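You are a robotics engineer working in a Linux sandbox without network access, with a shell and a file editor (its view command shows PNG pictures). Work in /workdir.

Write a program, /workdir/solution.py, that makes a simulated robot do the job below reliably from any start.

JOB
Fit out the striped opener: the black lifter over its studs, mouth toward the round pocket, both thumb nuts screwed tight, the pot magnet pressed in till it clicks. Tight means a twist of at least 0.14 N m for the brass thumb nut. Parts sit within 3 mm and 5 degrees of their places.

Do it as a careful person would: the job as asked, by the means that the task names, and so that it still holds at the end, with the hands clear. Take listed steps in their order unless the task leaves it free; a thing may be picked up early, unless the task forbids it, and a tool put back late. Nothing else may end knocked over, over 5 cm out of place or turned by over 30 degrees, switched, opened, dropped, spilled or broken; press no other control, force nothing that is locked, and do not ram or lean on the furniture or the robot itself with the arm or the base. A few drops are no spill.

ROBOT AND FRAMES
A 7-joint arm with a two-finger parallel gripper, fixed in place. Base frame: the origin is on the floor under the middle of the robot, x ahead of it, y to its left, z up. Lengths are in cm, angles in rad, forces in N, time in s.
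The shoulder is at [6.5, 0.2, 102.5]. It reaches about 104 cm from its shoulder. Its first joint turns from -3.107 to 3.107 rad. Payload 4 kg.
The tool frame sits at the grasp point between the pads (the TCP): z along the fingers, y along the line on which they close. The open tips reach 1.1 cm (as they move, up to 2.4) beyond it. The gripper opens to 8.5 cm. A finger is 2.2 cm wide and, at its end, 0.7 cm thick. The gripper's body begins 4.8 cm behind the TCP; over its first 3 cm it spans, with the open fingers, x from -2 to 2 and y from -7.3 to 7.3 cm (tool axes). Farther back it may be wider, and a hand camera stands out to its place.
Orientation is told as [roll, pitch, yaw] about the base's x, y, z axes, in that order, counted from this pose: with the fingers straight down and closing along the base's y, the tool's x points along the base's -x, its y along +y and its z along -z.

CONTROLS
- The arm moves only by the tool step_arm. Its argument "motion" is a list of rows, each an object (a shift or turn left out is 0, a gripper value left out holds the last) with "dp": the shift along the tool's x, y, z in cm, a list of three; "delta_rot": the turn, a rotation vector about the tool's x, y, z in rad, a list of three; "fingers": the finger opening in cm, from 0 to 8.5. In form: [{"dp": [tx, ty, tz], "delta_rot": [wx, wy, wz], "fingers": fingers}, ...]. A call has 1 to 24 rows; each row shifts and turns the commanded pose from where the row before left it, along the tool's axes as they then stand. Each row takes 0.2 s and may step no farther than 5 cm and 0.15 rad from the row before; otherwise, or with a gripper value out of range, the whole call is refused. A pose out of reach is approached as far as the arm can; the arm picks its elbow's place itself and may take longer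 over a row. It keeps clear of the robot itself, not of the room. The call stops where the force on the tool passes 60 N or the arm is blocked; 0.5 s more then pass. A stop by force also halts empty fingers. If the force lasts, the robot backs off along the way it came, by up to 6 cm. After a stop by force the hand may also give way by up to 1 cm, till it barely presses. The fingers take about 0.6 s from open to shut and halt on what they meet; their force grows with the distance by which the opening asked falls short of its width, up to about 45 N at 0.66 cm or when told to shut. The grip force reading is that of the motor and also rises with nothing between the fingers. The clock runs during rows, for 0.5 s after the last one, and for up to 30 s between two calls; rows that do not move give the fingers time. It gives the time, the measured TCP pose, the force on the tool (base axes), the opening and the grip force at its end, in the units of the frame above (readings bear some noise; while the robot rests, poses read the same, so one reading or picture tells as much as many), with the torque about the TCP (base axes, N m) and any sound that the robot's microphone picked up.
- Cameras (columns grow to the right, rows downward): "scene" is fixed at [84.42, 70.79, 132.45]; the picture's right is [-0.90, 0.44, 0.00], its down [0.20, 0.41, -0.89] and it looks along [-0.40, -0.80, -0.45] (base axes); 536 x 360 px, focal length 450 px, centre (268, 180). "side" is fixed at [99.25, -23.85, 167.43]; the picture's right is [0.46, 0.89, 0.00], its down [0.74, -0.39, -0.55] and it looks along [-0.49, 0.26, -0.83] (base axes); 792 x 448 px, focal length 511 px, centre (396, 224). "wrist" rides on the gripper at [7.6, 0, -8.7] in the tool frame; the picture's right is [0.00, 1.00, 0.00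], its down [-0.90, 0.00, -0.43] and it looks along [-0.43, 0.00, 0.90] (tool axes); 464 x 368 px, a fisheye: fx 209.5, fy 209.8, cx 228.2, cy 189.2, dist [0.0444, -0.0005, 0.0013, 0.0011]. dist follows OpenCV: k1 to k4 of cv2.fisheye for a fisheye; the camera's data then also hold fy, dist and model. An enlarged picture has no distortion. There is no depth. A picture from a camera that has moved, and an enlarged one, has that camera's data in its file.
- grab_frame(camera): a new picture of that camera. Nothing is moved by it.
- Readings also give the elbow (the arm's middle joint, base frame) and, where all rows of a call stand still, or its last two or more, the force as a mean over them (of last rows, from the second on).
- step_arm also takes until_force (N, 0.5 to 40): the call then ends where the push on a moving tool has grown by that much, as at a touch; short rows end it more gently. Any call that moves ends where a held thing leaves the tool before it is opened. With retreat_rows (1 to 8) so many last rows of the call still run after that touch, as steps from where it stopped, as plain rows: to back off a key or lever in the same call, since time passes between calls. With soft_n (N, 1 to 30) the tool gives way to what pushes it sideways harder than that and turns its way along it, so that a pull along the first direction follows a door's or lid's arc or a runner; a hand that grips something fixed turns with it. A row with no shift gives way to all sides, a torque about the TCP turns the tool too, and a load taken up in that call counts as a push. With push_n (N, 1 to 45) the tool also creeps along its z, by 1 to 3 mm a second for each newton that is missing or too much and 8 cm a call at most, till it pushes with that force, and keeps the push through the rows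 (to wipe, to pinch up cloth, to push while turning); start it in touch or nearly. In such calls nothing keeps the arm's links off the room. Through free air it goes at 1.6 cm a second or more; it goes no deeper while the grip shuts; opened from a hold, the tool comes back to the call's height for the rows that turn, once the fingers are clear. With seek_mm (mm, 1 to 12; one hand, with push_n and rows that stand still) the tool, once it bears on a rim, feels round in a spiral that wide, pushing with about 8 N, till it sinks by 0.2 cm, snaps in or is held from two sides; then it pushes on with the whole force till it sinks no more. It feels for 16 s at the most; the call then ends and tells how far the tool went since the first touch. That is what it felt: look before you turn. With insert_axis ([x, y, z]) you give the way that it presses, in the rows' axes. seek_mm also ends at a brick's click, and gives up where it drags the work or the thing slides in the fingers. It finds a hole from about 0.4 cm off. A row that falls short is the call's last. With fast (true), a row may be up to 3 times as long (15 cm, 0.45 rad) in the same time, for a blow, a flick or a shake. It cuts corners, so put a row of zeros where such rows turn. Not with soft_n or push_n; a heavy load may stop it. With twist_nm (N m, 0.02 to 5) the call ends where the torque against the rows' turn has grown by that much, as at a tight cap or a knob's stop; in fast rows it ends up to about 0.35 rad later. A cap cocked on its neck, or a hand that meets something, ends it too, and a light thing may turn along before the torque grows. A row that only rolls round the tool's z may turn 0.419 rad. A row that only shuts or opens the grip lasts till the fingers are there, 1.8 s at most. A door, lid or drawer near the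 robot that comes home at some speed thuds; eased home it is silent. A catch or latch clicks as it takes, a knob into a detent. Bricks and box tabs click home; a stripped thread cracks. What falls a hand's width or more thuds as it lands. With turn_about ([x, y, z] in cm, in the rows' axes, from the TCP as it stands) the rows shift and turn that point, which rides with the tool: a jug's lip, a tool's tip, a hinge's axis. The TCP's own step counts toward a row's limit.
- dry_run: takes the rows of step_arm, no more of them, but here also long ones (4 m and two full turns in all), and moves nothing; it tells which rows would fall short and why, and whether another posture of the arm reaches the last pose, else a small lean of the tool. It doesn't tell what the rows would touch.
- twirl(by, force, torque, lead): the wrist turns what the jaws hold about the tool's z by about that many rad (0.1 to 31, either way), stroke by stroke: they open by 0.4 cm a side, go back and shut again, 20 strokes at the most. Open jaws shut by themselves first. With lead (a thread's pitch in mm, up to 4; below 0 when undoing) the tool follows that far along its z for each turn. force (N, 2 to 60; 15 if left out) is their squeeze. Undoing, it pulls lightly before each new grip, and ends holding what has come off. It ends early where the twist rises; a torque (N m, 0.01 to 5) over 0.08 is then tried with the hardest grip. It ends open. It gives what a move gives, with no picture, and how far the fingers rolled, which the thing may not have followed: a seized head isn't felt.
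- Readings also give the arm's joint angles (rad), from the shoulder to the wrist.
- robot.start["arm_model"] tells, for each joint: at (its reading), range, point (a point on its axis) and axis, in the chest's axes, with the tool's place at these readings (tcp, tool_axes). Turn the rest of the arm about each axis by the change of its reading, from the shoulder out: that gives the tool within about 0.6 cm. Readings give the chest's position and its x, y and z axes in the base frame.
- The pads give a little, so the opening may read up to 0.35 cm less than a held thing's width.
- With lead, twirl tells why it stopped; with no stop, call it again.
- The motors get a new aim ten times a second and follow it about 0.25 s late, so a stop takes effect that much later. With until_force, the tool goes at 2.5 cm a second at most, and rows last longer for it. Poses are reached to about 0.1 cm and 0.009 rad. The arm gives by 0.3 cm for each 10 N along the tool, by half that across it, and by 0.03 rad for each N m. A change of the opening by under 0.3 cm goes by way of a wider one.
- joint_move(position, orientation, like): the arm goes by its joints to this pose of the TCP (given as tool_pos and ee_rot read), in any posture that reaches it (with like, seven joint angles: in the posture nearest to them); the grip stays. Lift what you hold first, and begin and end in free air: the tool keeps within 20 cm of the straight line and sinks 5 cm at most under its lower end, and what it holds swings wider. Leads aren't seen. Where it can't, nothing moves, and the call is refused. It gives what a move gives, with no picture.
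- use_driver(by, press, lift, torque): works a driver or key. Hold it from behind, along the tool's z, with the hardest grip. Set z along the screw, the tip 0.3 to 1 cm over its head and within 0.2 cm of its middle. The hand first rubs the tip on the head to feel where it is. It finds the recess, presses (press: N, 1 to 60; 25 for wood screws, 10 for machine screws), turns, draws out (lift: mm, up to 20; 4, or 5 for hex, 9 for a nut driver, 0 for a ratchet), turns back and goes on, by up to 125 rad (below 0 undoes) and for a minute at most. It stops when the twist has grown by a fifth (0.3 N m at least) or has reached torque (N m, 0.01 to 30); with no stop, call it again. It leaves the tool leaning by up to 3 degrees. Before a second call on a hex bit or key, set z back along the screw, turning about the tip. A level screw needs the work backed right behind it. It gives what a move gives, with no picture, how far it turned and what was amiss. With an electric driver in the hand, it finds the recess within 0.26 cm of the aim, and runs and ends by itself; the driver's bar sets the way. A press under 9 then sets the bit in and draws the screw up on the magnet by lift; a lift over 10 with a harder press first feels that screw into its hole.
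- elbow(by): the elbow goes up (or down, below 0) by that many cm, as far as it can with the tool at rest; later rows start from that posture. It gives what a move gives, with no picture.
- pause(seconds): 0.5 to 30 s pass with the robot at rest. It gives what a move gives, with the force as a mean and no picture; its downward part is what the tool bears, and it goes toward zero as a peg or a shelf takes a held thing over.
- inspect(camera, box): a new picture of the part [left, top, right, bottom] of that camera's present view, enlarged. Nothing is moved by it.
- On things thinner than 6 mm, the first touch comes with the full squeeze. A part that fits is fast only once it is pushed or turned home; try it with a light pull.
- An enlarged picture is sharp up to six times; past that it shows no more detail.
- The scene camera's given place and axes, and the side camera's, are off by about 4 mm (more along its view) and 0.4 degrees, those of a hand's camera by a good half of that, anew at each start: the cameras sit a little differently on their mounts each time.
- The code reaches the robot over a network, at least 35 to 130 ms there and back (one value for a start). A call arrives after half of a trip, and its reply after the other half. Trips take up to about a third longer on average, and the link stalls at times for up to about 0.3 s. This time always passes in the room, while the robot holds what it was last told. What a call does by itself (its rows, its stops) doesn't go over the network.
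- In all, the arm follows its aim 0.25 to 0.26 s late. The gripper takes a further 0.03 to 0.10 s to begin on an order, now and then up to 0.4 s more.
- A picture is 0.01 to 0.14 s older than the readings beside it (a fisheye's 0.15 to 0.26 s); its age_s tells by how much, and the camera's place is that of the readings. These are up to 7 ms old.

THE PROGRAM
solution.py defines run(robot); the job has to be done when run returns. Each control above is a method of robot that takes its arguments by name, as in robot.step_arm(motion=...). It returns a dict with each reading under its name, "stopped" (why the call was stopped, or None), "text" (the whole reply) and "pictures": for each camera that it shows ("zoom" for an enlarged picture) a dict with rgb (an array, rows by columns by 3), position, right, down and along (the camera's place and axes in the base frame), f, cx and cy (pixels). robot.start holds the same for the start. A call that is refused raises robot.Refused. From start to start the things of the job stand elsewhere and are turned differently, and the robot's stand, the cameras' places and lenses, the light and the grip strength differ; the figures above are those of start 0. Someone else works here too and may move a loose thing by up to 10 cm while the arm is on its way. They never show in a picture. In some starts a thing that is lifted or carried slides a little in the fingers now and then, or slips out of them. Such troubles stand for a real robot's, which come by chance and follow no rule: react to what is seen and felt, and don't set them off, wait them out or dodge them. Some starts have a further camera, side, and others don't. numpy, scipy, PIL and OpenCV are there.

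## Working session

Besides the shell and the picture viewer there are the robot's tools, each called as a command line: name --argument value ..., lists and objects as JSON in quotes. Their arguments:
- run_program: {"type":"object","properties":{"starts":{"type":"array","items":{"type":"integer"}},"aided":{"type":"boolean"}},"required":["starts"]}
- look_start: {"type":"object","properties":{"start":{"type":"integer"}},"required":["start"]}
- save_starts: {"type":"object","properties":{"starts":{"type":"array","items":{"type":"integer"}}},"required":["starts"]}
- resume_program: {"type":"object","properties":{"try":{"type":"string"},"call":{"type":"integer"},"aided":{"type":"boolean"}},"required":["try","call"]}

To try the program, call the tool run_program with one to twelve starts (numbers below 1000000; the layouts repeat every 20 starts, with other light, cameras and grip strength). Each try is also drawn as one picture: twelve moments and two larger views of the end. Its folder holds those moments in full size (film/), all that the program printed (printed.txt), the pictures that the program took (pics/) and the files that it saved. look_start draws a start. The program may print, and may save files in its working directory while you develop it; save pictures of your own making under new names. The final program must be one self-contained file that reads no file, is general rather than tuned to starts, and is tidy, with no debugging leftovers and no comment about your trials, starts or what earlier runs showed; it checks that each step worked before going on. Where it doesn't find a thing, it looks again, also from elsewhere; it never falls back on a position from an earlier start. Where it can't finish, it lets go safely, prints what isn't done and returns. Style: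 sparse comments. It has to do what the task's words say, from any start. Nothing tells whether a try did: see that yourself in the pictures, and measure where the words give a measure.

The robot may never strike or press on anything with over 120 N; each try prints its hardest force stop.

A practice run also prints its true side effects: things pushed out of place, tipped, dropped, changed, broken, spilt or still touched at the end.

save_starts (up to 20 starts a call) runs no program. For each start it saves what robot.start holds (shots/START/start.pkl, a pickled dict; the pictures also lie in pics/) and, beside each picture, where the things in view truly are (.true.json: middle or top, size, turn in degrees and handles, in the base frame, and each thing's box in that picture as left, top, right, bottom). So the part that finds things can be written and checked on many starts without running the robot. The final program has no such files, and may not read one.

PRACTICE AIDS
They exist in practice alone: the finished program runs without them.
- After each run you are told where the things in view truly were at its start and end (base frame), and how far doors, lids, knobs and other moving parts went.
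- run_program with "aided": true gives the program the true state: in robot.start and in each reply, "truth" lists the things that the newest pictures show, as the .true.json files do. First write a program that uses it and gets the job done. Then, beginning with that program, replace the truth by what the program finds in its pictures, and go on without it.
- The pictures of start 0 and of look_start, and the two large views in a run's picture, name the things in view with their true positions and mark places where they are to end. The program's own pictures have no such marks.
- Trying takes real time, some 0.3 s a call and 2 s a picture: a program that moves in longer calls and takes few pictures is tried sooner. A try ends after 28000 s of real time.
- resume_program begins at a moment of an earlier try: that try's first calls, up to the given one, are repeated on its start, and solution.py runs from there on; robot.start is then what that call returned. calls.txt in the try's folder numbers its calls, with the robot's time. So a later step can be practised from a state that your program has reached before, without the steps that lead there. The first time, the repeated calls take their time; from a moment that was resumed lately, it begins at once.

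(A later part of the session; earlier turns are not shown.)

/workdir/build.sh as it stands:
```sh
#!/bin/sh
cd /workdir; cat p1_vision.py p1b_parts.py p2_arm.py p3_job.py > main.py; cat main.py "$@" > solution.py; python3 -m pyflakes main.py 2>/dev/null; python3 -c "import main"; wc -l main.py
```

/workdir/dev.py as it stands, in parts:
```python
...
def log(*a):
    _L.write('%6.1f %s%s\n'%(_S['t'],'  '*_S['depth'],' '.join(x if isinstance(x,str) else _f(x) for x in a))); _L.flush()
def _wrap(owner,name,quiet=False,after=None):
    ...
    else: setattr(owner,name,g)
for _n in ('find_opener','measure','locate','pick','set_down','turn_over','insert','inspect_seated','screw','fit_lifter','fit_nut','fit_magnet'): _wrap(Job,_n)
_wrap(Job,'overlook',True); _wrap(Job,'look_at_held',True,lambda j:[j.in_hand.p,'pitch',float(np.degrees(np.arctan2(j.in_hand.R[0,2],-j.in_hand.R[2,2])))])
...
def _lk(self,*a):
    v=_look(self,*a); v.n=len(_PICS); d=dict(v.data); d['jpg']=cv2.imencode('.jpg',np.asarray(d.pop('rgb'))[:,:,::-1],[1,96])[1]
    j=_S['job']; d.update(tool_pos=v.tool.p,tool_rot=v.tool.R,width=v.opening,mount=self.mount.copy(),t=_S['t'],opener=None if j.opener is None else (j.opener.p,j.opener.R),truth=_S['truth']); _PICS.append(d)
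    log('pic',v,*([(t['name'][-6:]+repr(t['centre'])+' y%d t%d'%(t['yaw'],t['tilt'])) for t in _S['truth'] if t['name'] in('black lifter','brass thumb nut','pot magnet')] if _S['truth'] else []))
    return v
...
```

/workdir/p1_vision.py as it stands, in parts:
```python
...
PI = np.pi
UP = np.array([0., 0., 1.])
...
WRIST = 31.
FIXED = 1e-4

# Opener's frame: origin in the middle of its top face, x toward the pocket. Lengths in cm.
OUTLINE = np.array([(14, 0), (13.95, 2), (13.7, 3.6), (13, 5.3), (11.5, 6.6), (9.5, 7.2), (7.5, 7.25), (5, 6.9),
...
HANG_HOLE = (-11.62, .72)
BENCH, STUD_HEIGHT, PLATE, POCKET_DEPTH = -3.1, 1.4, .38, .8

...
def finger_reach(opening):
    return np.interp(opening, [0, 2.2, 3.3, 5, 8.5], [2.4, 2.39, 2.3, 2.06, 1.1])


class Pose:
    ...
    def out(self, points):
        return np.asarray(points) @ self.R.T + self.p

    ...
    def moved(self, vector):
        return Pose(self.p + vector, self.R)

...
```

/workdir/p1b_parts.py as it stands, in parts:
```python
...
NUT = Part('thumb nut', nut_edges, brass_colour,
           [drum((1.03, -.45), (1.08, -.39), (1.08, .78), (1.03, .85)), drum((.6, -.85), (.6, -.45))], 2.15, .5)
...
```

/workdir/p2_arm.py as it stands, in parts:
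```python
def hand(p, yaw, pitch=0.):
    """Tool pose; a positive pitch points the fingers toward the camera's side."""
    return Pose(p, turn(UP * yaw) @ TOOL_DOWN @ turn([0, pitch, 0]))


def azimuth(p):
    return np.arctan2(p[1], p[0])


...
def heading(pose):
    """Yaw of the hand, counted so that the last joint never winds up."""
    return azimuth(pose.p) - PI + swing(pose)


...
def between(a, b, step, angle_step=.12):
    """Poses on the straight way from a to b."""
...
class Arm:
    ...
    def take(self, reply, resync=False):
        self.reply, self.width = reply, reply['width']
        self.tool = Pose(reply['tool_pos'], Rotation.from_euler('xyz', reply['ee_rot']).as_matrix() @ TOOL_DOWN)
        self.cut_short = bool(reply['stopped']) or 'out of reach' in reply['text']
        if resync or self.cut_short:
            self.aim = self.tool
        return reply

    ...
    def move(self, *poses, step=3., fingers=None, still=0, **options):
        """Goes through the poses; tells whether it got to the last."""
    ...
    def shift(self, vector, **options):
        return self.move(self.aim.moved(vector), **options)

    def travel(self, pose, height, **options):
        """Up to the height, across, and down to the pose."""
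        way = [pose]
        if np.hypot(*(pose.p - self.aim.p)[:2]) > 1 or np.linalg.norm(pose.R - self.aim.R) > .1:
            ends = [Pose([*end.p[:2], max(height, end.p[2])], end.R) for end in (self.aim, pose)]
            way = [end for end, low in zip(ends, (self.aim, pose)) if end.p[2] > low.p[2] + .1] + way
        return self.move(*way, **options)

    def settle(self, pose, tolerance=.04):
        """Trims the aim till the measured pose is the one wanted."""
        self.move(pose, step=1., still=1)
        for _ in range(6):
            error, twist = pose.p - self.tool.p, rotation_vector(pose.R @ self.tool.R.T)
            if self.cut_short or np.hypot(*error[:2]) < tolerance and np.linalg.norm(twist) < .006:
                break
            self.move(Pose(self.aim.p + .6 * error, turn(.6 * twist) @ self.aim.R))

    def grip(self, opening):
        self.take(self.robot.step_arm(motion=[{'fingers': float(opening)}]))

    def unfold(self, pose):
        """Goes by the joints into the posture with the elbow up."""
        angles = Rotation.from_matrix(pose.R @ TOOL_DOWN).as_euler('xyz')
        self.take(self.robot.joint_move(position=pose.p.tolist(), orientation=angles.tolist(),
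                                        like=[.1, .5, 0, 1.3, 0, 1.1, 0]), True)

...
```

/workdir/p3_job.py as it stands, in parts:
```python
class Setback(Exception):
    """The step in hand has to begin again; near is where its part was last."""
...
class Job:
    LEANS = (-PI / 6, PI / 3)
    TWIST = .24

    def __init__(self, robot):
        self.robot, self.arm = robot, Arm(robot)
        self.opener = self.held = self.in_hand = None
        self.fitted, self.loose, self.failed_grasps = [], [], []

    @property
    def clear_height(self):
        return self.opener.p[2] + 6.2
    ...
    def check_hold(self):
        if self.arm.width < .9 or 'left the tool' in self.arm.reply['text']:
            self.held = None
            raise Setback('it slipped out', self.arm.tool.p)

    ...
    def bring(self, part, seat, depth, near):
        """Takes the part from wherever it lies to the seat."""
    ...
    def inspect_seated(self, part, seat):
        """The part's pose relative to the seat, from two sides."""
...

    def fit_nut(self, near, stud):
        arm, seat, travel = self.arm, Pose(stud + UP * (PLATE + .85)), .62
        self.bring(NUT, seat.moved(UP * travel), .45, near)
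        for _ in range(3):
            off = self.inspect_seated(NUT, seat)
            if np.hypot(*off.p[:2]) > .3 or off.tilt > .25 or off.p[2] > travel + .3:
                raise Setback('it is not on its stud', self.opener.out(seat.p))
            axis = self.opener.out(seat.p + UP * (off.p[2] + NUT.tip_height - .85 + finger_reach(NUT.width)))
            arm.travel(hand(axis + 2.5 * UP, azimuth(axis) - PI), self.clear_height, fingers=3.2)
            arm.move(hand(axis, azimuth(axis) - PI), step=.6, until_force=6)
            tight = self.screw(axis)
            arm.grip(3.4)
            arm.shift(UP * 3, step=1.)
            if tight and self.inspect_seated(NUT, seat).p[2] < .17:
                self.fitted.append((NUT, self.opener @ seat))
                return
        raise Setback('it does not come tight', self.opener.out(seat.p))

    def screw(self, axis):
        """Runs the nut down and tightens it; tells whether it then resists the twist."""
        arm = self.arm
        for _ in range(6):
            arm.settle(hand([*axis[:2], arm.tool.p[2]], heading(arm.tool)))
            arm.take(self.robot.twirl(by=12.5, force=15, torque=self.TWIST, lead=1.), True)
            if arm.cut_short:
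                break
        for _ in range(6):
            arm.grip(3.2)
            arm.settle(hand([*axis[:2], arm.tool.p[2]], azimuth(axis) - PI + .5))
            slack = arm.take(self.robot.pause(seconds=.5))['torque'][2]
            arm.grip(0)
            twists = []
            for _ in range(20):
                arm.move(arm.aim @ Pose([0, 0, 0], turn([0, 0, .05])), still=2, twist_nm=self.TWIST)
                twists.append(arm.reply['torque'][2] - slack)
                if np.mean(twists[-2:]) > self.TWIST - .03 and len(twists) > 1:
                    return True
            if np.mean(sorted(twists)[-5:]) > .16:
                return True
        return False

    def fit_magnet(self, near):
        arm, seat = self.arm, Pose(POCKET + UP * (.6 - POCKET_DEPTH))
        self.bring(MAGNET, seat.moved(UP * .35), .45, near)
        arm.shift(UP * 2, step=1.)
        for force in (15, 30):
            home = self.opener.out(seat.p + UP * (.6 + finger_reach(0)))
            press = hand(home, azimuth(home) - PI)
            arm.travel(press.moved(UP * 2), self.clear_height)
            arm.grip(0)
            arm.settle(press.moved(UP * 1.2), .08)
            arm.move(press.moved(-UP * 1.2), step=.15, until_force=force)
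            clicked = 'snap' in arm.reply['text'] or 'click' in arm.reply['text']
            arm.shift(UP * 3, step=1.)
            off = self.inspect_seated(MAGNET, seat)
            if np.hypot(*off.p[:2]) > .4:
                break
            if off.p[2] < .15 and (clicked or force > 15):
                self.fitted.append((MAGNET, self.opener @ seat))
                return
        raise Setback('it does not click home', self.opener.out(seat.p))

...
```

```bash
cd /workdir; for r in 014_start1 015_start0; do echo == $r; grep -E '^(twirl|T |NUT|centre|\[|stopped|fingers r|strokes)' runs/$r/log.txt | cut -c1-260; done
```

```text
== 014_start1
[(149.0, 87.3)]
twirl.06 341.8 [54.22, -0.05, 89.67] [-0.002, 0.001, 0.106] T -0.01 w 3.29 f 0.2 j7 -2.585 fingers rolled: 0.035 | strokes: 2 | stopped: the twist at the wrist rose to the torque asked for
fingers rolled: 0.035
strokes: 2
stopped: the twist at the wrist rose to the torque asked for
NUT [(143.0, 87.3)]
centre 346.4 [54.19, -0.06, 89.73] [0.003, 0.0, -3.1] T 0.0 w 3.29 f 0.0 j7 -0.623 
T 0.08 slack -0.017 base 0.040 turned 0.015 354.7 [54.26, -0.05, 89.74] [0.007, 0.0, -3.115] T -0.02 w 2.15 f 21.0 j7 -0.635 stopped in row 2: the torque grew by the amount asked; the commanded pose is now the measured one
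NUT [(141.0, 87.3)]
T 0.11 slack -0.020 base 0.033 turned 0.020 364.8 [54.26, -0.05, 89.73] [0.005, -0.001, 3.075] T -0.02 w 2.13 f 21.1 j7 -0.709 stopped in row 2: the torque grew by the amount asked; the commanded pose is now the measured one
NUT [(139.0, 87.3)]
T 0.14 slack -0.007 base 0.017 turned 0.096 375.4 [54.26, -0.03, 89.71] [0.006, -0.002, 2.915] T -0.04 w 2.2 f 20.8 j7 -0.841 stopped in row 3: the torque grew by the amount asked; the commanded pose is now the measured one
NUT [(133.0, 87.3)]
T 0.17 slack 0.003 base -0.003 turned 0.456 388.6 [54.24, 0.06, 89.74] [0.005, 0.002, 2.468] T -0.07 w 2.12 f 21.1 j7 -1.225 stopped in row 13: the torque grew by the amount asked; the commanded pose is now the measured one
NUT [(127.0, 87.3)]
T 0.17 slack 0.003 base 0.020 turned 0.026 398.8 [54.24, 0.01, 89.72] [0.007, 0.002, 2.808] T -0.09 w 2.22 f 20.9 j7 -1.044 stopped in row 2: the torque grew by the amount asked; the commanded pose is now the measured one
NUT [(127.0, 87.3)]
T 0.20 slack 0.017 base -0.037 turned 0.413 412.2 [54.25, 0.06, 89.7] [0.0, 0.007, 2.332] T 0.01 w 2.18 f 20.3 j7 -1.456 stopped in row 12: the torque grew by the amount asked; the commanded pose is now the measured one
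NUT [(123.0, 87.3)]
T 0.20 slack 0.013 base -0.050 turned 0.955 429.5 [54.31, 0.05, 89.73] [-0.007, 0.009, 1.698] T 0.17 w 2.17 f 20.6 j7 -2.103 
NUT [(120.0, 87.3)]
T 0.23 slack -0.003 base -0.030 turned 0.957 447.0 [54.33, 0.12, 89.69] [-0.009, 0.005, 1.604] T 0.12 w 2.18 f 20.5 j7 -2.321 
NUT [(118.0, 87.3)]
T 0.26 slack -0.007 base -0.037 turned 0.958 463.9 [54.36, 0.11, 89.71] [-0.007, 0.005, 1.511] T 0.08 w 2.2 f 21.2 j7 -2.452 
NUT [(116.0, 87.3)]
twirl0.20 477.5 [54.22, 0.15, 89.67] [-0.002, 0.005, 2.199] T 0.0 w 3.3 f 0.0 j7 -1.82 fingers rolled: 0.035 | strokes: 2 | stopped: the twist at the wrist rose to the torque asked for
NUT [(116.0, 87.3)]
twirl0.24 497.3 [54.37, -0.06, 89.63] [-0.005, 0.002, 1.295] T -0.02 w 3.3 f 0.1 j7 -1.621 fingers rolled: 3.002 | strokes: 3
NUT [(114.0, 87.3)]
== 015_start0
[(-7.0, 87.3)]
twirl.06 372.6 [69.46, -5.03, 89.69] [-0.002, -0.011, 3.112] T 0.06 w 3.26 f 0.1 j7 0.047 fingers rolled: 0.017 | strokes: 2 | stopped: the twist at the wrist rose to the torque asked for
fingers rolled: 0.017
strokes: 2
stopped: the twist at the wrist rose to the torque asked for
NUT [(-17.0, 87.3)]
centre 375.4 [69.5, -5.02, 89.73] [-0.003, -0.009, -2.718] T 0.0 w 3.26 f 0.0 j7 0.346 
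T 0.08 slack 0.003 base 0.067 turned 0.008 383.7 [69.49, -5.0, 89.72] [-0.007, -0.009, -2.726] T -0.06 w 2.15 f 44.2 j7 0.339 stopped in row 2: the torque grew by the amount asked; the commanded pose is now the measured one
NUT [(-17.0, 87.3)]
T 0.11 slack 0.007 base 0.007 turned 0.084 394.4 [69.48, -5.03, 89.72] [-0.007, -0.009, -2.887] T -0.07 w 2.15 f 45.3 j7 0.195 stopped in row 3: the torque grew by the amount asked; the commanded pose is now the measured one
NUT [(-22.0, 87.3)]
T 0.14 slack 0.000 base 0.010 turned 0.043 404.8 [69.55, -5.03, 89.74] [-0.009, -0.009, -2.93] T -0.16 w 2.15 f 44.9 j7 0.157 stopped in row 3: the torque grew by the amount asked; the commanded pose is now the measured one
NUT [(-24.0, 87.3)]
T 0.17 slack 0.007 base -0.003 turned 0.116 416.0 [69.59, -5.04, 89.81] [-0.005, -0.005, -3.095] T -0.11 w 2.21 f 45.2 j7 0.007 stopped in row 4: the torque grew by the amount asked; the commanded pose is now the measured one
NUT [(-31.0, 87.3)]
T 0.17 slack -0.007 base 0.040 turned 0.010 426.5 [69.6, -5.04, 89.82] [-0.003, -0.005, -3.08] T -0.06 w 2.17 f 44.9 j7 0.021 stopped in row 2: the torque grew by the amount asked; the commanded pose is now the measured one
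NUT [(-33.0, 87.3)]
T 0.20 slack -0.010 base 0.017 turned 0.007 436.9 [69.66, -5.06, 89.81] [-0.002, -0.005, 3.126] T -0.09 w 2.18 f 45.0 j7 -0.051 stopped in row 2: the torque grew by the amount asked; the commanded pose is now the measured one
NUT [(-34.0, 87.3)]
T 0.20 slack 0.000 base -0.017 turned 0.259 448.7 [69.63, -5.1, 89.89] [0.002, -0.003, 2.787] T -0.18 w 2.1 f 45.0 j7 -0.358 stopped in row 8: the torque grew by the amount asked; the commanded pose is now the measured one
NUT [(-35.0, 87.3)]
T 0.23 slack 0.000 base -0.037 turned 0.215 461.2 [69.64, -5.12, 89.91] [-0.002, -0.002, 2.747] T -0.06 w 2.13 f 44.7 j7 -0.391 stopped in row 6: the torque grew by the amount asked; the commanded pose is now the measured one
NUT [(-37.0, 87.3)]
T 0.26 slack -0.023 base 0.033 turned 0.124 472.7 [69.63, -5.11, 89.88] [-0.002, -0.005, 2.751] T -0.1 w 2.13 f 44.9 j7 -0.386 stopped in row 4: the torque grew by the amount asked; the commanded pose is now the measured one
NUT [(-38.0, 87.3)]
twirl0.20 485.8 [69.66, -5.11, 89.89] [-0.002, -0.005, 2.758] T 0.0 w 3.25 f 0.0 j7 -0.375 fingers rolled: 0.017 | strokes: 2 | stopped: the twist at the wrist rose to the torque asked for
NUT [(-37.0, 87.3)]
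twirl0.24 497.4 [69.67, -5.13, 89.92] [0.0, -0.004, 2.721] T 0.02 w 3.25 f 0.0 j7 -0.407 fingers rolled: 0.035 | strokes: 2 | stopped: the twist at the wrist rose to the torque asked for
NUT [(-39.0, 87.3)]
```

```bash
cd /workdir; for s in 9 0; do grep -B3 -A3 '> screw' runs/013_start$s/log.txt | cut -c1-250; done; awk '/> insert/{f=1} f{print} /< insert/{f=0}' runs/013_start9/log.txt | sed -e 's/j \[[^]]*\]//' | grep -v ' pic '| cut -c1-200 | head -70
```

```text
 182.2   < inspect_seated <[-0.01, -0.01, 0.59] y5.3 t1.1>
 184.4   . [59.46, 4.96, 92.2] [0.003, 0.002, -3.054] F [-0.8, 0.1, 0.8] T [0.05, 0.04, -0.01] w 3.170 j [-0.44, 1.35, 1.17, -0.23] 
 186.0   . [59.41, 5.01, 89.69] [0.004, 0.002, -3.058] F [-0.6, 0.7, 0.1] T [0.0, -0.03, -0.05] w 3.170 j [-0.43, 1.39, 1.11, -0.24] 
 186.0   > screw  [59.43, 5.09, 89.95]
 187.0     . [59.46, 4.99, 89.45] [0.004, 0.002, -3.058] F [-0.1, -0.4, 0.1] T [0.01, -0.01, 0.0] w 3.170 j [-0.43, 1.39, 1.1, -0.24] 
 187.8     . [59.48, 4.98, 89.58] [0.004, 0.002, -3.058] F [-0.4, -0.5, -0.1] T [0.0, -0.02, 0.0] w 3.170 j [-0.43, 1.39, 1.1, -0.24] 
 188.5     . [59.4, 5.11, 89.68] [-0.009, -0.002, -3.058] F [0.7, 0.9, 0.2] T [-0.02, -0.02, 0.0] w 3.170 j [-0.43, 1.39, 1.11, -0.24] 
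--
 479.7   < inspect_seated <[0.01, -0.01, 0.57] y-0.7 t1.2>
 481.9   . [49.61, 5.12, 92.47] [-0.002, 0.006, -3.028] F [0.0, 0.7, 0.0] T [0.01, 0.01, -0.02] w 3.270 j [-0.01, 1.72, 0.98, -0.0] 
 483.5   . [49.6, 5.06, 90.04] [-0.002, 0.005, -3.032] F [0.0, -0.4, 0.4] T [0.0, -0.01, -0.05] w 3.270 j [-0.01, 1.76, 0.91, -0.0] 
 483.5   > screw  [49.55, 5.11, 89.93]
 484.5     . [49.72, 5.1, 90.17] [-0.002, 0.005, -3.032] F [0.9, 0.1, 0.2] T [0.01, 0.0, 0.04] w 3.270 j [-0.01, 1.76, 0.92, -0.0] 
 485.2     . [49.47, 5.19, 89.98] [-0.002, 0.005, -3.03] F [-0.7, -0.4, 0.1] T [0.03, -0.01, 0.0] w 3.270 j [-0.01, 1.77, 0.91, -0.01] 
 486.0     . [49.55, 5.08, 90.02] [-0.002, 0.005, -3.032] F [-0.3, 0.4, -0.1] T [0.0, -0.02, 0.02] w 3.270 j [-0.01, 1.76, 0.91, -0.0] 
 171.8   < inspect_seated <[0.01, 0.1, 0.7] y2.1 t0.2>
 174.1   . [69.24, -5.19, 92.32] [-0.002, -0.005, 3.068] F [-0.4, -0.3, 0.8] T [-0.02, -0.04, 0.02] w 3.200 j [-0.06, 0.86, 1.39, -0.01] 
 175.7   . [69.19, -5.01, 89.73] [-0.002, -0.005, 3.066] F [-0.4, 0.3, -0.3] T [0.0, -0.01, 0.0] w 3.200 j [-0.06, 0.92, 1.32, -0.02] 
 175.7   > screw  [69.25, -5.02, 90.09]
 176.7     . [69.18, -5.0, 89.41] [-0.002, -0.005, 3.066] F [-0.2, -0.5, -0.2] T [-0.01, -0.03, -0.03] w 3.200 j [-0.06, 0.92, 1.32, -0.02] 
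 177.5     . [69.26, -5.02, 89.64] [-0.002, -0.003, 3.066] F [-0.6, -0.3, -0.4] T [0.02, -0.02, 0.0] w 3.200 j [-0.06, 0.92, 1.32, -0.02] 
 233.9     . [69.42, -5.06, 89.24] [-0.01, 0.002, 3.131] F [-0.3, 0.4, -0.1] T [-0.04, -0.01, 0.01] w 3.200 j [-0.04, 0.92, 1.31, 0.06] fingers rolled: 12.497 | strokes: 6
--
 507.2   < inspect_seated <[0.02, 0.01, 0.62] y-0.7 t0.4>
 509.5   . [59.47, -4.96, 92.55] [-0.002, 0.002, 3.054] F [0.7, -0.1, -0.4] T [-0.02, 0.0, 0.01] w 3.150 j [-0.02, 1.36, 1.15, -0.0] 
 511.1   . [59.39, -4.93, 89.82] [-0.002, 0.0, 3.054] F [-0.1, -0.7, -0.7] T [-0.03, 0.03, -0.03] w 3.150 j [-0.02, 1.4, 1.08, -0.0] 
 511.1   > screw  [59.45, -5.0, 90.02]
 512.1     . [59.39, -4.93, 89.74] [-0.002, 0.002, 3.054] F [0.1, -0.2, 0.0] T [-0.01, -0.05, -0.01] w 3.150 j [-0.02, 1.4, 1.08, -0.0] 
 512.9     . [59.51, -4.98, 89.85] [-0.002, 0.002, 3.054] F [-0.1, -0.2, 0.1] T [-0.03, -0.03, 0.01] w 3.150 j [-0.02, 1.4, 1.08, -0.0] 
 513.6     . [59.42, -5.08, 89.8] [-0.002, 0.002, 3.054] F [-0.5, 0.5, -0.3] T [-0.03, 0.01, 0.02] w 3.150 j [-0.02, 1.4, 1.08, 0.0] 
 105.8   > insert  <[3.55, 0.0, 1.1] y0.0 t0.0> 1.400
 110.3     . [54.52, 7.13, 92.29] [-0.007, 0.007, 1.572] F [-0.7, 0.2, -1.2] T [0.01, -0.04, 0.02] w 3.820  
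 110.3     < fit [V17] site_edges [<[54.53, 8.61, 86.09] y-90.1 t0.0>, m0.79/338]
 110.3     < look_at_held 0.774 [-0.05, -0.03, 2.03] pitch 0.262
 112.6     . [54.73, 4.95, 91.5] [-0.005, 0.007, 1.572] F [-0.8, 0.5, -1.8] T [0.01, 0.01, -0.02] w 3.820  
 112.6     < look_at_held 0.689 [-0.08, -0.04, 2.03] pitch 0.274
 114.2     . [54.66, 5.02, 90.96] [-0.005, 0.007, 1.574] F [-0.4, 0.5, -2.3] T [0.0, 0.02, 0.01] w 3.820  
 115.0     . [54.53, 4.96, 90.91] [-0.007, 0.007, 1.564] F [0.4, -0.4, -2.4] T [-0.01, 0.04, -0.01] w 3.820  
 115.9     . [54.46, 5.1, 90.88] [-0.007, 0.007, 1.572] F [-0.1, 0.5, -0.6] T [-0.04, 0.01, -0.01] w 3.820  
 116.7     . [54.37, 4.92, 90.9] [-0.005, 0.007, 1.573] F [-0.5, -0.2, -1.5] T [0.01, 0.02, 0.03] w 3.820  
 117.5     . [54.39, 4.94, 90.92] [-0.009, -0.002, 1.564] F [-0.6, -0.8, -2.2] T [-0.02, 0.0, 0.02] w 3.820  
 118.2     . [54.5, 5.07, 90.92] [-0.005, 0.007, 1.566] F [0.6, -0.5, -1.8] T [0.01, 0.0, 0.01] w 3.820  
 119.0     . [54.55, 5.0, 90.93] [-0.007, 0.007, 1.572] F [-0.4, 0.9, -2.0] T [-0.02, 0.01, 0.0] w 3.820  
 122.5     . [54.54, 4.98, 89.21] [-0.007, 0.006, 1.571] F [-0.1, 0.9, -0.6] T [0.01, 0.04, -0.05] w 3.820  stopped in row 14: the force on the tool changed by as much as was asked; the commanded pose
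 123.5     . [54.48, 4.87, 89.19] [-0.007, 0.006, 1.571] F [0.5, 0.7, -0.1] T [0.03, 0.02, -0.06] w 5.050  
 123.5   < insert None
 162.6   > insert  <[3.55, 4.91, 1.85] y0.0 t0.0> 0.450
 168.0     . [57.49, 4.66, 92.42] [-0.007, -0.004, -3.056] F [-0.2, 0.1, -0.5] T [0.02, 0.02, 0.04] w 2.160  
 168.0     < fit [V30] site_edges [<[54.51, 8.65, 86.09] y-90.1 t0.0>, m0.72/96]
 168.0     < look_at_held 0.902 [-0.02, -0.1, 2.02] pitch -0.269
 170.2     . [59.32, 4.86, 91.35] [-0.007, -0.004, -3.056] F [0.4, -0.3, -0.7] T [0.03, 0.0, 0.04] w 2.160  
 170.2     < look_at_held 0.912 [-0.02, -0.1, 2.02] pitch -0.266
 171.6     . [59.37, 4.81, 90.81] [-0.007, -0.004, -3.056] F [0.0, -0.2, -0.6] T [0.0, -0.02, 0.01] w 2.160  
 172.4     . [59.48, 5.01, 90.71] [-0.007, -0.004, -3.056] F [-0.6, 0.3, -0.4] T [0.0, -0.02, -0.01] w 2.160  
 174.3     . [59.45, 5.0, 89.93] [-0.005, -0.004, -3.056] F [-1.3, 0.1, 2.9] T [-0.03, 0.08, -0.02] w 2.160  
 175.7     . [59.45, 5.0, 89.93] [-0.005, -0.004, -3.058] F [-0.2, -0.6, -0.6] T [0.04, 0.0, 0.0] w 3.370  
 175.7   < insert None
 460.7   > insert  <[3.55, -4.91, 1.85] y0.0 t0.0> 0.450
 465.3     . [47.48, 4.88, 92.45] [0.005, -0.009, -3.04] F [-0.5, 0.0, -0.9] T [0.0, 0.0, -0.02] w 2.120  
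 465.3     < fit [V45] site_edges [<[54.49, 8.62, 86.09] y-90.4 t0.0>, m0.75/94]
 465.3     < look_at_held 0.899 [0.02, -0.12, 2.1] pitch -0.321
 467.2     . [49.48, 4.92, 91.5] [0.005, -0.009, -3.04] F [-0.6, 0.7, -0.5] T [0.01, -0.01, 0.0] w 2.120  
 467.2     < look_at_held 0.891 [0.03, -0.1, 2.1] pitch -0.321
 468.6     . [49.52, 4.91, 90.97] [0.005, -0.009, -3.04] F [-0.4, 0.2, -0.3] T [0.04, -0.03, -0.02] w 2.120  
 469.4     . [49.49, 4.93, 90.87] [0.005, -0.009, -3.04] F [-0.2, 0.8, -0.1] T [0.0, 0.02, 0.02] w 2.120  
 470.2     . [49.57, 5.01, 90.71] [0.007, -0.009, -3.04] F [0.1, 0.4, -0.4] T [-0.05, 0.04, -0.02] w 2.120  
 472.3     . [49.55, 5.0, 90.01] [0.009, -0.009, -3.042] F [-0.8, -1.7, 1.2] T [-0.06, -0.04, -0.02] w 2.120  stopped in row 7: the force on the tool changed by as much as was asked; the commanded pos
 473.3     . [49.54, 5.1, 90.02] [0.002, -0.005, -3.033] F [-0.8, -0.8, 0.2] T [0.0, 0.01, -0.01] w 3.280  
 473.3   < insert None
 738.8   > insert  <[10.5, 0.0, 0.15] y0.0 t0.0> 0.450
 743.1     . [52.29, -1.89, 92.44] [0.005, 0.005, 3.103] F [-0.5, 0.7, -0.1] T [-0.02, -0.02, -0.01] w 2.410  
 743.1     < fit [V60] site_edges [<[54.57, 8.59, 86.09] y-90.5 t0.0>, m0.64/73]
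 743.1     < look_at_held 0.853 [0.02, -0.12, 2.27] pitch 0.100
 745.3     . [54.47, -2.08, 89.99] [0.005, 0.005, 3.103] F [0.3, 0.4, -0.8] T [0.01, -0.01, 0.03] w 2.410  
 745.3     < look_at_held 0.876 [-0.04, -0.12, 2.27] pitch 0.092
 746.7     . [54.49, -2.1, 89.41] [0.005, 0.005, 3.103] F [1.2, -0.1, -0.4] T [0.03, 0.01, 0.02] w 2.410  
 747.5     . [54.64, -2.03, 89.29] [-0.002, 0.004, 3.11] F [-0.8, -0.3, -0.3] T [-0.01, 0.04, 0.02] w 2.410  
 748.2     . [54.52, -2.01, 89.3] [-0.002, 0.004, 3.11] F [0.0, -0.6, -1.6] T [-0.02, -0.01, -0.02] w 2.410  
 750.4     . [54.52, -2.01, 88.49] [-0.002, 0.004, 3.11] F [0.0, -0.1, 1.5] T [0.01, -0.01, 0.04] w 2.410  stopped in row 7: the force on the tool changed by as much as was asked; the commanded pose n
 751.4     . [54.52, -2.01, 88.49] [-0.002, 0.004, 3.11] F [0.0, 0.1, -0.8] T [-0.01, 0.0, 0.03] w 3.660  
 751.4   < insert None
```

```bash
cd /workdir; awk '/> fit_magnet/{f=1} f{print}' runs/013_start1/log.txt | sed -e 's/j \[[^]]*\]//' -e 's/T \[[^]]*\]//' -e 's/brass thumb nut//g' -e 's/lifter\[[^]]*\] y[-0-9]* t[0-9]*//' -e 's/mb nut\[[^]]*\] y[-0-9]* t[0-9]*,\? \?//g' | cut -c1-230
```

```text
1638.7 > fit_magnet  None
1638.7   > locate  pot magnet None
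1641.2       . [44.67, -19.45, 105.57] [0.003, 0.07, 2.958] F [-0.8, -0.7, -0.2]  w 8.530  
1641.2       pic V54  magnet[53.8, 26.7, 83.6] y-112 t0
1641.2     < overlook [[0.810, <[49.44, -4.2, 87.3] y91.0 t90.0>], [0.805, <[49.53, -7.7, 86.67] y89.9 t180.0>], [0.654, <[49.04, -2.2, 86.67] y89.9 t180.0>], [0.536, <[48.04, -3.6, 87.3] y91.0 t90.0>] ..38]
1645.6       . [44.5, 6.17, 105.64] [0.005, 0.068, -3.075] F [0.0, -0.3, 0.0]  w 8.530  
1645.6       pic V55  magnet[53.8, 26.7, 83.6] y-112 t0
1645.6     < overlook [[0.839, <[49.54, -6.6, 86.67] y89.9 t180.0>], [0.834, <[44.55, -0.29, 86.67] y89.9 t180.0>], [0.816, <[49.44, -2.3, 87.3] y91.0 t90.0>], [0.609, <[49.96, 5.4, 87.3] y91.0 t90.0>] ..75]
1651.5       . [44.73, 31.47, 105.29] [-0.002, 0.066, -2.854] F [-0.4, 0.0, -0.4]  w 8.530  
1651.5       pic V56  magnet[53.8, 26.7, 83.6] y-112 t0
1651.5     < overlook [[0.888, <[53.8, 26.59, 83.57] y-90.1 t0.0>], [0.504, <[35.98, 19.62, 84.2] y91.0 t90.0>], [0.459, <[49.48, 16.8, 87.3] y91.0 t90.0>], [0.421, <[35.5, 29.52, 83.57] y89.9 t180.0>] ..37]
1656.3       . [46.95, 24.97, 99.51] [0.002, 0.066, -2.906] F [0.3, 0.5, -0.2]  w 8.530  
1656.3       pic V57  magnet[53.8, 26.7, 83.6] y-112 t0
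1656.3     < overlook [[0.922, <[53.8, 26.59, 83.57] y-90.1 t0.0>], [0.469, <[50.28, 16.7, 87.3] y91.0 t90.0>], [0.466, <[54.9, 27.59, 84.2] y91.0 t90.0>], [0.435, <[49.48, 15.6, 87.3] y91.0 t90.0>] ..23]
1656.3     > measure  pot magnet <[53.8, 26.59, 83.57] y-90.1 t0.0>
1656.3       pic V58  magnet[53.8, 26.7, 83.6] y-112 t0
1659.0       . [56.49, 27.79, 92.1] [-0.003, -0.002, -2.682] F [-0.3, -0.2, -0.4]  w 8.530  
1659.0       pic V59  magnet[53.8, 26.7, 83.6] y-112 t0
1659.0       < best_fit [<[53.85, 26.73, 83.61] y-93.4 t2.6>, 0.795]
1659.0       < fit [V58, V59] magnet_edges [<[53.83, 26.71, 83.65] y-93.3 t0.0>, m0.81/180]
1659.0     < measure <[53.83, 26.71, 83.65] y-93.3 t0.0>
1659.0   < locate <[53.83, 26.71, 83.65] y-93.3 t0.0>
1659.0   > pick  pot magnet <[53.83, 26.71, 83.65] y-93.3 t0.0> <[53.83, 26.71, 85.92] y30.0 t180.0> 2.450 3.750
1662.1     . [53.71, 26.81, 87.53] [-0.002, -0.002, -2.614] F [-0.1, 0.7, -0.2]  w 3.780  
1662.1     pic V60  magnet[53.8, 26.7, 83.6] y-112 t0
1662.1     < fit [V60] magnet_edges [<[53.83, 26.73, 83.64] y-93.3 t0.1>, m0.76/92]
1663.1     . [53.71, 26.82, 87.55] [-0.002, -0.002, -2.614] F [-0.1, -0.4, -0.1]  w 3.780  
1663.9     . [53.8, 26.72, 87.66] [-0.002, -0.002, -2.614] F [0.3, 0.1, 0.0]  w 3.780  
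1665.2     . [53.7, 26.82, 85.93] [-0.002, -0.002, -2.614] F [-0.3, 0.2, -0.7]  w 3.780  
1666.1     . [53.71, 26.8, 85.77] [-0.002, -0.002, -2.614] F [0.0, -0.6, -0.8]  w 3.780  
1666.9     . [53.8, 26.77, 85.89] [-0.002, -0.002, -2.614] F [-0.1, -0.2, 0.0]  w 3.780  
1667.9     . [53.83, 26.75, 85.89] [0.004, 0.002, -2.615] F [0.0, -0.3, 0.7]  w 2.460  
1667.9     pic V61  magnet[53.8, 26.7, 83.6] y-113 t1
1667.9     < fit [V61] magnet_edges [<[53.87, 26.73, 83.64] y-93.3 t0.1>, m0.79/89]
1667.9   < pick None
1667.9   > insert  <[10.5, 0.0, 0.15] y0.0 t0.0> 0.450
1673.2     . [47.47, -6.7, 92.13] [0.003, 0.002, 3.005] F [0.2, 0.0, 0.7]  w 0.010  
1673.2 > fit_magnet  [47.47, -6.7, 92.13]
1673.2   > locate  pot magnet [47.47, -6.7, 92.13]
1674.7       . [40.53, -6.16, 99.68] [0.003, 0.071, 3.074] F [0.5, 0.0, 0.5]  w 8.490  
1674.7       pic V62  magnet[47.4, -6.8, 86.7] y-152 t0
1674.7     < overlook [[0.859, <[47.44, -6.8, 86.67] y-90.1 t0.0>], [0.798, <[49.43, -7.2, 86.67] y89.9 t180.0>], [0.656, <[46.35, -0.7, 87.3] y91.0 t90.0>], [0.654, <[48.66, 4.4, 87.3] y91.0 t90.0>] ..49]
1674.7     > measure  pot magnet <[47.44, -6.8, 86.67] y-90.1 t0.0>
1674.7       pic V63  magnet[47.4, -6.8, 86.7] y-152 t0
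1678.1       . [50.52, -7.3, 92.11] [0.0, 0.0, 3.002] F [0.4, 0.2, 0.2]  w 8.490  
1678.1       pic V64  magnet[47.4, -6.8, 86.7] y-152 t0
1678.1       < best_fit [<[47.36, -6.82, 86.7] y-94.2 t0.9>, 0.817]
1678.1       < fit [V63, V64] magnet_edges [<[47.37, -6.82, 86.69] y-94.2 t0.0>, m0.81/180]
1678.1     < measure <[47.37, -6.82, 86.69] y-94.2 t0.0>
1678.1   < locate <[47.37, -6.82, 86.69] y-94.2 t0.0>
1678.1   > pick  pot magnet <[47.37, -6.82, 86.69] y-94.2 t0.0> <[47.37, -6.82, 88.96] y-10.0 t180.0> 2.450 3.750
1681.6     . [47.27, -6.87, 90.6] [0.0, 0.0, 2.974] F [-0.1, -0.6, 0.8]  w 3.830  
1681.6     pic V65  magnet[47.4, -6.8, 86.7] y-152 t0
1681.6     < fit [V65] magnet_edges [<[47.36, -6.8, 86.7] y-94.2 t0.0>, m0.88/92]
1682.7     . [47.26, -6.87, 90.6] [0.0, 0.0, 2.974] F [0.0, -0.5, -0.9]  w 3.830  
1683.4     . [47.38, -6.82, 90.67] [0.0, 0.0, 2.967] F [0.4, -0.7, 0.1]  w 3.830  
1684.7     . [47.23, -6.78, 89.0] [0.0, -0.002, 2.974] F [0.2, -0.4, 0.2]  w 3.830  
1685.7     . [47.36, -6.78, 88.83] [0.0, 0.0, 2.974] F [1.0, 0.6, -0.6]  w 3.830  
1686.4     . [47.33, -6.74, 88.96] [0.0, 0.0, 2.965] F [0.2, -0.3, -0.3]  w 3.830  
1687.4     . [47.35, -6.76, 88.97] [0.0, 0.0, 2.965] F [-0.1, 0.3, -0.2]  w 2.490  
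1687.4     pic V66  magnet[47.4, -6.8, 86.7] y-153 t0
1687.4     < fit [V66] magnet_edges [<[47.35, -6.78, 86.7] y-94.3 t0.0>, m0.89/91]
1687.4   < pick None
1687.4   > insert  <[10.5, 0.0, 0.15] y0.0 t0.0> 0.450
1688.9     . [47.46, -6.7, 92.07] [0.0, 0.0, 3.006] F [-0.6, -0.6, -1.1]  w 0.000  
1688.9 > fit_magnet  [47.46, -6.7, 92.07]
1688.9   > locate  pot magnet [47.46, -6.7, 92.07]
1690.5       . [40.49, -6.18, 99.68] [-0.002, 0.07, 3.074] F [0.5, 0.2, 0.2]  w 8.530  
1690.5       pic V67  magnet[47.5, -6.9, 86.7] y-161 t0
1690.5     < overlook [[0.875, <[47.64, -6.9, 86.67] y-90.1 t0.0>], [0.724, <[49.43, -7.2, 86.67] y89.9 t180.0>], [0.656, <[49.64, -2.6, 87.28] y89.9 t139.9>], [0.634, <[49.66, 4.3, 87.3] y91.0 t90.0>] ..50]
1690.5     > measure  pot magnet <[47.64, -6.9, 86.67] y-90.1 t0.0>
1690.5       pic V68  magnet[47.5, -6.9, 86.7] y-161 t0
1694.3       . [50.44, -7.2, 92.18] [0.0, 0.0, 3.005] F [1.2, -0.4, -0.4]  w 8.530  
1694.3       pic V69  magnet[47.5, -6.9, 86.7] y-161 t0
1694.3       < best_fit [<[47.54, -6.88, 86.71] y-4.8 t0.5>, 0.833]
1694.3       < fit [V68, V69] magnet_edges [<[47.54, -6.88, 86.71] y-4.8 t0.0>, m0.82/180]
1694.3     < measure <[47.54, -6.88, 86.71] y-4.8 t0.0>
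1694.3   < locate <[47.54, -6.88, 86.71] y-4.8 t0.0>
1694.3   > pick  pot magnet <[47.54, -6.88, 86.71] y-4.8 t0.0> <[47.54, -6.88, 88.98] y-10.0 t180.0> 2.450 3.750
1697.5     . [47.54, -6.94, 90.62] [0.0, -0.002, 2.971] F [-0.3, -0.5, 0.2]  w 3.780  
1697.5     pic V70  magnet[47.5, -6.9, 86.7] y-161 t0
1697.5     < fit [V70] magnet_edges [<[47.53, -6.9, 86.71] y-4.8 t0.0>, m0.88/92]
1698.6     . [47.54, -6.94, 90.62] [0.0, -0.002, 2.971] F [-0.6, 0.4, 0.1]  w 3.780  
1699.8     . [47.45, -6.85, 88.9] [0.0, -0.002, 2.971] F [0.4, -0.5, -0.3]  w 3.780  
1700.8     . [47.5, -6.85, 88.79] [0.0, -0.002, 2.971] F [-0.9, 0.5, 0.3]  w 3.780  
1701.8     . [47.5, -6.85, 88.78] [0.0, -0.002, 2.971] F [0.9, -0.8, 0.1]  w 2.470  
1701.8     pic V71  magnet[47.5, -6.9, 86.7] y-161 t0
1701.8     < fit [V71] magnet_edges [<[47.54, -6.88, 86.71] y-4.7 t0.0>, m0.89/91]
1701.8   < pick None
1701.8   > insert  <[10.5, 0.0, 0.15] y0.0 t0.0> 0.450
1703.3     . [47.43, -6.59, 92.11] [0.0, 0.001, 3.002] F [0.1, -0.1, -1.3]  w 2.470  
1703.3     pic V72  magnet[47.5, -6.6, 90.0] y-159 t0
1703.3     < fit [V72] site_edges [<[49.46, 3.41, 86.07] y-90.1 t0.0>, m0.65/72]
1703.3       pic V73  magnet[47.5, -6.6, 90.0] y-159 t0
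1703.3     < look_at_held 0.869 [0.11, 0.05, 2.07] pitch -0.132
1705.3     . [49.28, -6.96, 89.34] [0.0, -0.004, 3.002] F [0.3, 0.0, -0.3]  w 2.470  
1705.3       pic V74  magnet[49.3, -7.0, 87.3] y-159 t0
1705.3     < look_at_held 0.917 [0.09, 0.02, 2.07] pitch -0.137
1706.6     . [49.33, -6.98, 88.77] [0.0, -0.004, 3.002] F [0.4, -0.5, -1.6]  w 2.470  
1707.4     . [49.35, -6.98, 89.0] [0.0, -0.004, 3.002] F [-0.5, 0.0, 0.9]  w 2.470  
1708.2     . [49.37, -7.13, 88.97] [0.0, -0.004, 3.002] F [-0.1, -0.4, 0.5]  w 2.470  
1709.0     . [49.36, -7.1, 89.06] [0.0, -0.004, 3.002] F [0.5, -0.1, -0.2]  w 2.470  
1709.7     . [49.36, -7.09, 89.05] [0.0, -0.004, 3.002] F [-0.4, -0.2, 0.0]  w 2.470  
1712.0     . [49.38, -7.07, 88.47] [0.0, 0.0, 3.002] F [-0.1, 0.5, 1.1]  w 2.470  stopped in row 7: the force on the tool changed by as much as was asked; the commanded pose now lies on the row's line, as far along as the tool got
1713.0     . [49.37, -7.1, 88.47] [0.0, 0.0, 2.997] F [-0.6, 0.1, -0.5]  w 3.690  
1713.0   < insert None
1714.1   . [49.3, -7.06, 90.46] [0.0, 0.0, 2.997] F [0.5, -0.8, -0.2]  w 3.690  
1714.9   . [49.32, -7.1, 90.87] [0.0, -0.002, 2.997] F [0.3, -0.1, 0.0]  w 3.690  
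1715.9   . [49.33, -7.1, 90.93] [0.0, 0.0, 2.997] F [0.0, 0.4, 0.2]  w 0.000  
1716.8   . [49.34, -7.08, 90.08] [0.0, -0.002, 2.997] F [-0.3, 0.3, -0.4]  w 0.000  
1717.6   . [49.42, -7.15, 89.99] [0.0, -0.002, 2.997] F [0.3, -0.4, -0.6]  w 0.000  
1721.0   . [49.41, -7.09, 88.9] [0.0, -0.002, 2.997] F [-1.3, -0.1, 1.5]  w 0.000  heard: snap | stopped in row 14: the force on the tool changed by as much as was asked; the commanded pose now lies on the row's line, as far along
1722.4   . [49.46, -6.99, 91.91] [0.0, 0.0, 2.997] F [0.4, 0.2, 0.0]  w 0.000  
1722.4   > inspect_seated  pot magnet <[10.5, 0.0, -0.2] y0.0 t0.0>
1725.0     . [49.48, -7.09, 93.18] [0.003, 0.005, -2.483] F [0.9, -0.6, 0.3]  w 8.530  
1725.0     pic V75  magnet[49.4, -7.1, 85.9] y-156 t0
1728.8     . [49.47, -7.04, 93.23] [-0.005, 0.005, 2.201] F [0.1, -0.6, 0.5]  w 8.530  
1728.8     pic V76  magnet[49.4, -7.1, 85.9] y-156 t0
1728.8     < fit [V75, V76] opener_edges [<[49.42, 3.32, 86.07] y-90.1 t0.0>, m0.67/171]
1728.8     < best_fit [<[49.39, -7.07, 85.87] y-91.5 t0.8>, 0.742]
1728.8   < inspect_seated <[-0.12, -0.01, 0.0] y-1.4 t0.8>
1728.8 < fit_magnet None
1729.9 . [49.41, -7.03, 94.19] [-0.007, 0.005, 2.201] F [-0.2, 0.3, 0.6]  w 8.530  
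1730.7 . [49.4, -7.03, 94.15] [-0.005, 0.005, 2.201] F [0.3, -0.8, -0.3]  w 8.530  
```

```bash
cd /workdir; python3 - <<'E'
import re
s=open('p3_job.py').read()
a=s.index("    def fit_nut(self"); b=s.index("    def fit_magnet(")
s=s[:a]+'''    def fit_nut(self, near, stud):
        arm, seat, travel = self.arm, Pose(stud + UP * (PLATE + .85)), .62
        self.bring(NUT, seat.moved(UP * travel), .45, near)
        for _ in range(3):
            off = self.inspect_seated(NUT, seat)
            if np.hypot(*off.p[:2]) > .3 or off.tilt > .25 or off.p[2] > travel + .3:
                raise Setback('it is not on its stud', self.opener.out(seat.p))
            lowest = self.opener.out(seat.p + UP * (NUT.tip_height - .85 + finger_reach(NUT.width)))
            self.run_down(lowest, np.clip(off.p[2], 0, travel))
            tight = self.tighten(lowest)
            arm.shift(UP * 3, step=1.)
            if tight and self.inspect_seated(NUT, seat).p[2] < .17:
                self.fitted.append((NUT, self.opener @ seat))
                return
        raise Setback('it does not come tight', self.opener.out(seat.p))

    def run_down(self, lowest, height):
        """Twirls the nut down from this height till it meets the lifter; lowest is the TCP's place then."""
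        arm, yaw = self.arm, azimuth(lowest) - PI
        arm.travel(hand(lowest + UP * (height + 2.2), yaw), self.clear_height, fingers=3.3)
        arm.settle(hand(lowest + UP * (height + 2.2), yaw), .08)
        if not arm.move(hand(lowest + UP * height, yaw), step=.6, until_force=6):
            raise Setback('something is in the way of the fingers', lowest)
        for turns in range(0, 10, 2):
            arm.settle(hand(lowest + UP * max(height - PITCH * turns, .1), heading(arm.tool)), .06)
            arm.take(self.robot.twirl(by=4 * PI, force=15, torque=.08, lead=10 * PITCH), True)
            if arm.cut_short:
                break

    def tighten(self, lowest):
        """Tells whether the nut twice resisted a twist above TIGHT. Less is asked where the fingers slide round it."""
        arm, resisted = self.arm, 0
        for stroke, margin in enumerate((.1, .1, .1, .07, .07, .07, .07, .04, .04, .04, .04, .025, .025, .025)):
            arm.settle(hand(lowest, azimuth(lowest) - PI + .4 + .17 * (stroke % 3)), .06)
            slack = arm.twist()
            arm.grip(0)
            if abs(arm.width - NUT.width) < .3:
                missing = TIGHT + margin - (arm.twist() - slack)
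                arm.take(self.robot.step_arm(motion=[{'delta_rot': [0, 0, .04]}] * 24, twist_nm=max(missing, .05)), True)
                resisted += 'torque grew' in arm.reply['text']
            arm.grip(3.3)
            if resisted == 2:
                return True
        return False

'''+s[b:]
s=s.replace("    TWIST = .24\n","")
open('p3_job.py','w').write(s)
s=open('p1_vision.py').read()
s=s.replace("FIXED = 1e-4\n","FIXED = 1e-4\nTIGHT = .14\n").replace("BENCH, STUD_HEIGHT, PLATE, POCKET_DEPTH = -3.1, 1.4, .38, .8","BENCH, STUD_HEIGHT, PITCH, PLATE, POCKET_DEPTH = -3.1, 1.4, .1, .38, .8")
open('p1_vision.py','w').write(s)
s=open('p2_arm.py').read()
s=s.replace('''        return self.move(*way, **options)
''','''        arrived = self.move(*way, **options)
        self.aim = Pose(self.tool.p, self.aim.R)
        return arrived
''')
s=s.replace("if self.cut_short or np.hypot(*error[:2]) < tolerance and np.linalg.norm(twist) < .006:","if self.cut_short or np.linalg.norm(error * [1, 1, .4]) < tolerance and np.linalg.norm(twist) < .008:")
s=s.replace('''    def unfold(self''','''    def twist(self):
        """Torque on the resting tool about the upright."""
        return np.mean([self.take(self.robot.pause(seconds=.5))['torque'][2] for _ in range(4)])

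    def unfold(self''')
open('p2_arm.py','w').write(s)
s=open('dev.py').read()
s=s.replace("'screw',","'run_down','tighten',")
open('dev.py','w').write(s)
E
cat > dev_drop.py <<'E'

# ---------------- forced drops (development only) ----------------
_DROPS={'lifter':2,'thumb nut':4,'pot magnet':2}
_carry=Job.carry
def _dc(self,tool,height):
    import inspect
    if inspect.stack()[1].function=='insert' and _DROPS[self.held.name]>0 and not _S.get('dropped_'+str(id(self.in_hand))) and height==self.clear_height and tool.p[2]>=height-.01:
        rng=_S.setdefault('rng',np.random.default_rng(int(abs(self.opener.p[0]*1000+self.opener.p[1]*77))))
        arm=self.arm; _DROPS[self.held.name]-=1
        arm.move(Pose([*arm.aim.p[:2],height],arm.aim.R),step=2.)
        way=between(arm.aim,tool,2.); k=int(len(way)*rng.uniform(.15,1.05)); k=min(max(k,1),len(way))
        if k>6: arm.move(way[k-6],step=2.)
        rows=arm.rows([way[k-1]],2.)+[{}]*2; j=max(len(rows)-2-rng.integers(0,4),0); rows[j]=dict(rows[j],fingers=float(arm.width+1.))
        log('FORCED DROP',self.held,k,len(way))
        arm.take(self.robot.step_arm(motion=rows[:24]),True); arm.grip(0); self.check_hold()
    return _carry(self,tool,height)
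Job.carry=_dc
def _fn(self,near,stud):
    seat=Pose(stud+UP*(PLATE+.85+.62)); self.bring(NUT,seat,.45,near); off=self.inspect_seated(NUT,seat)
    if np.hypot(*off.p[:2])>.3 or off.tilt>.25 or off.p[2]>.3: raise Setback('it is not on its stud',self.opener.out(seat.p))
    self.fitted.append((NUT,self.opener@seat)); _DROPS['thumb nut']=2
Job.fit_nut=_fn; _wrap(Job,'fit_nut'); _DROPS['thumb nut']=2
E
./build.sh dev.py
```

```text
1067 main.py
```

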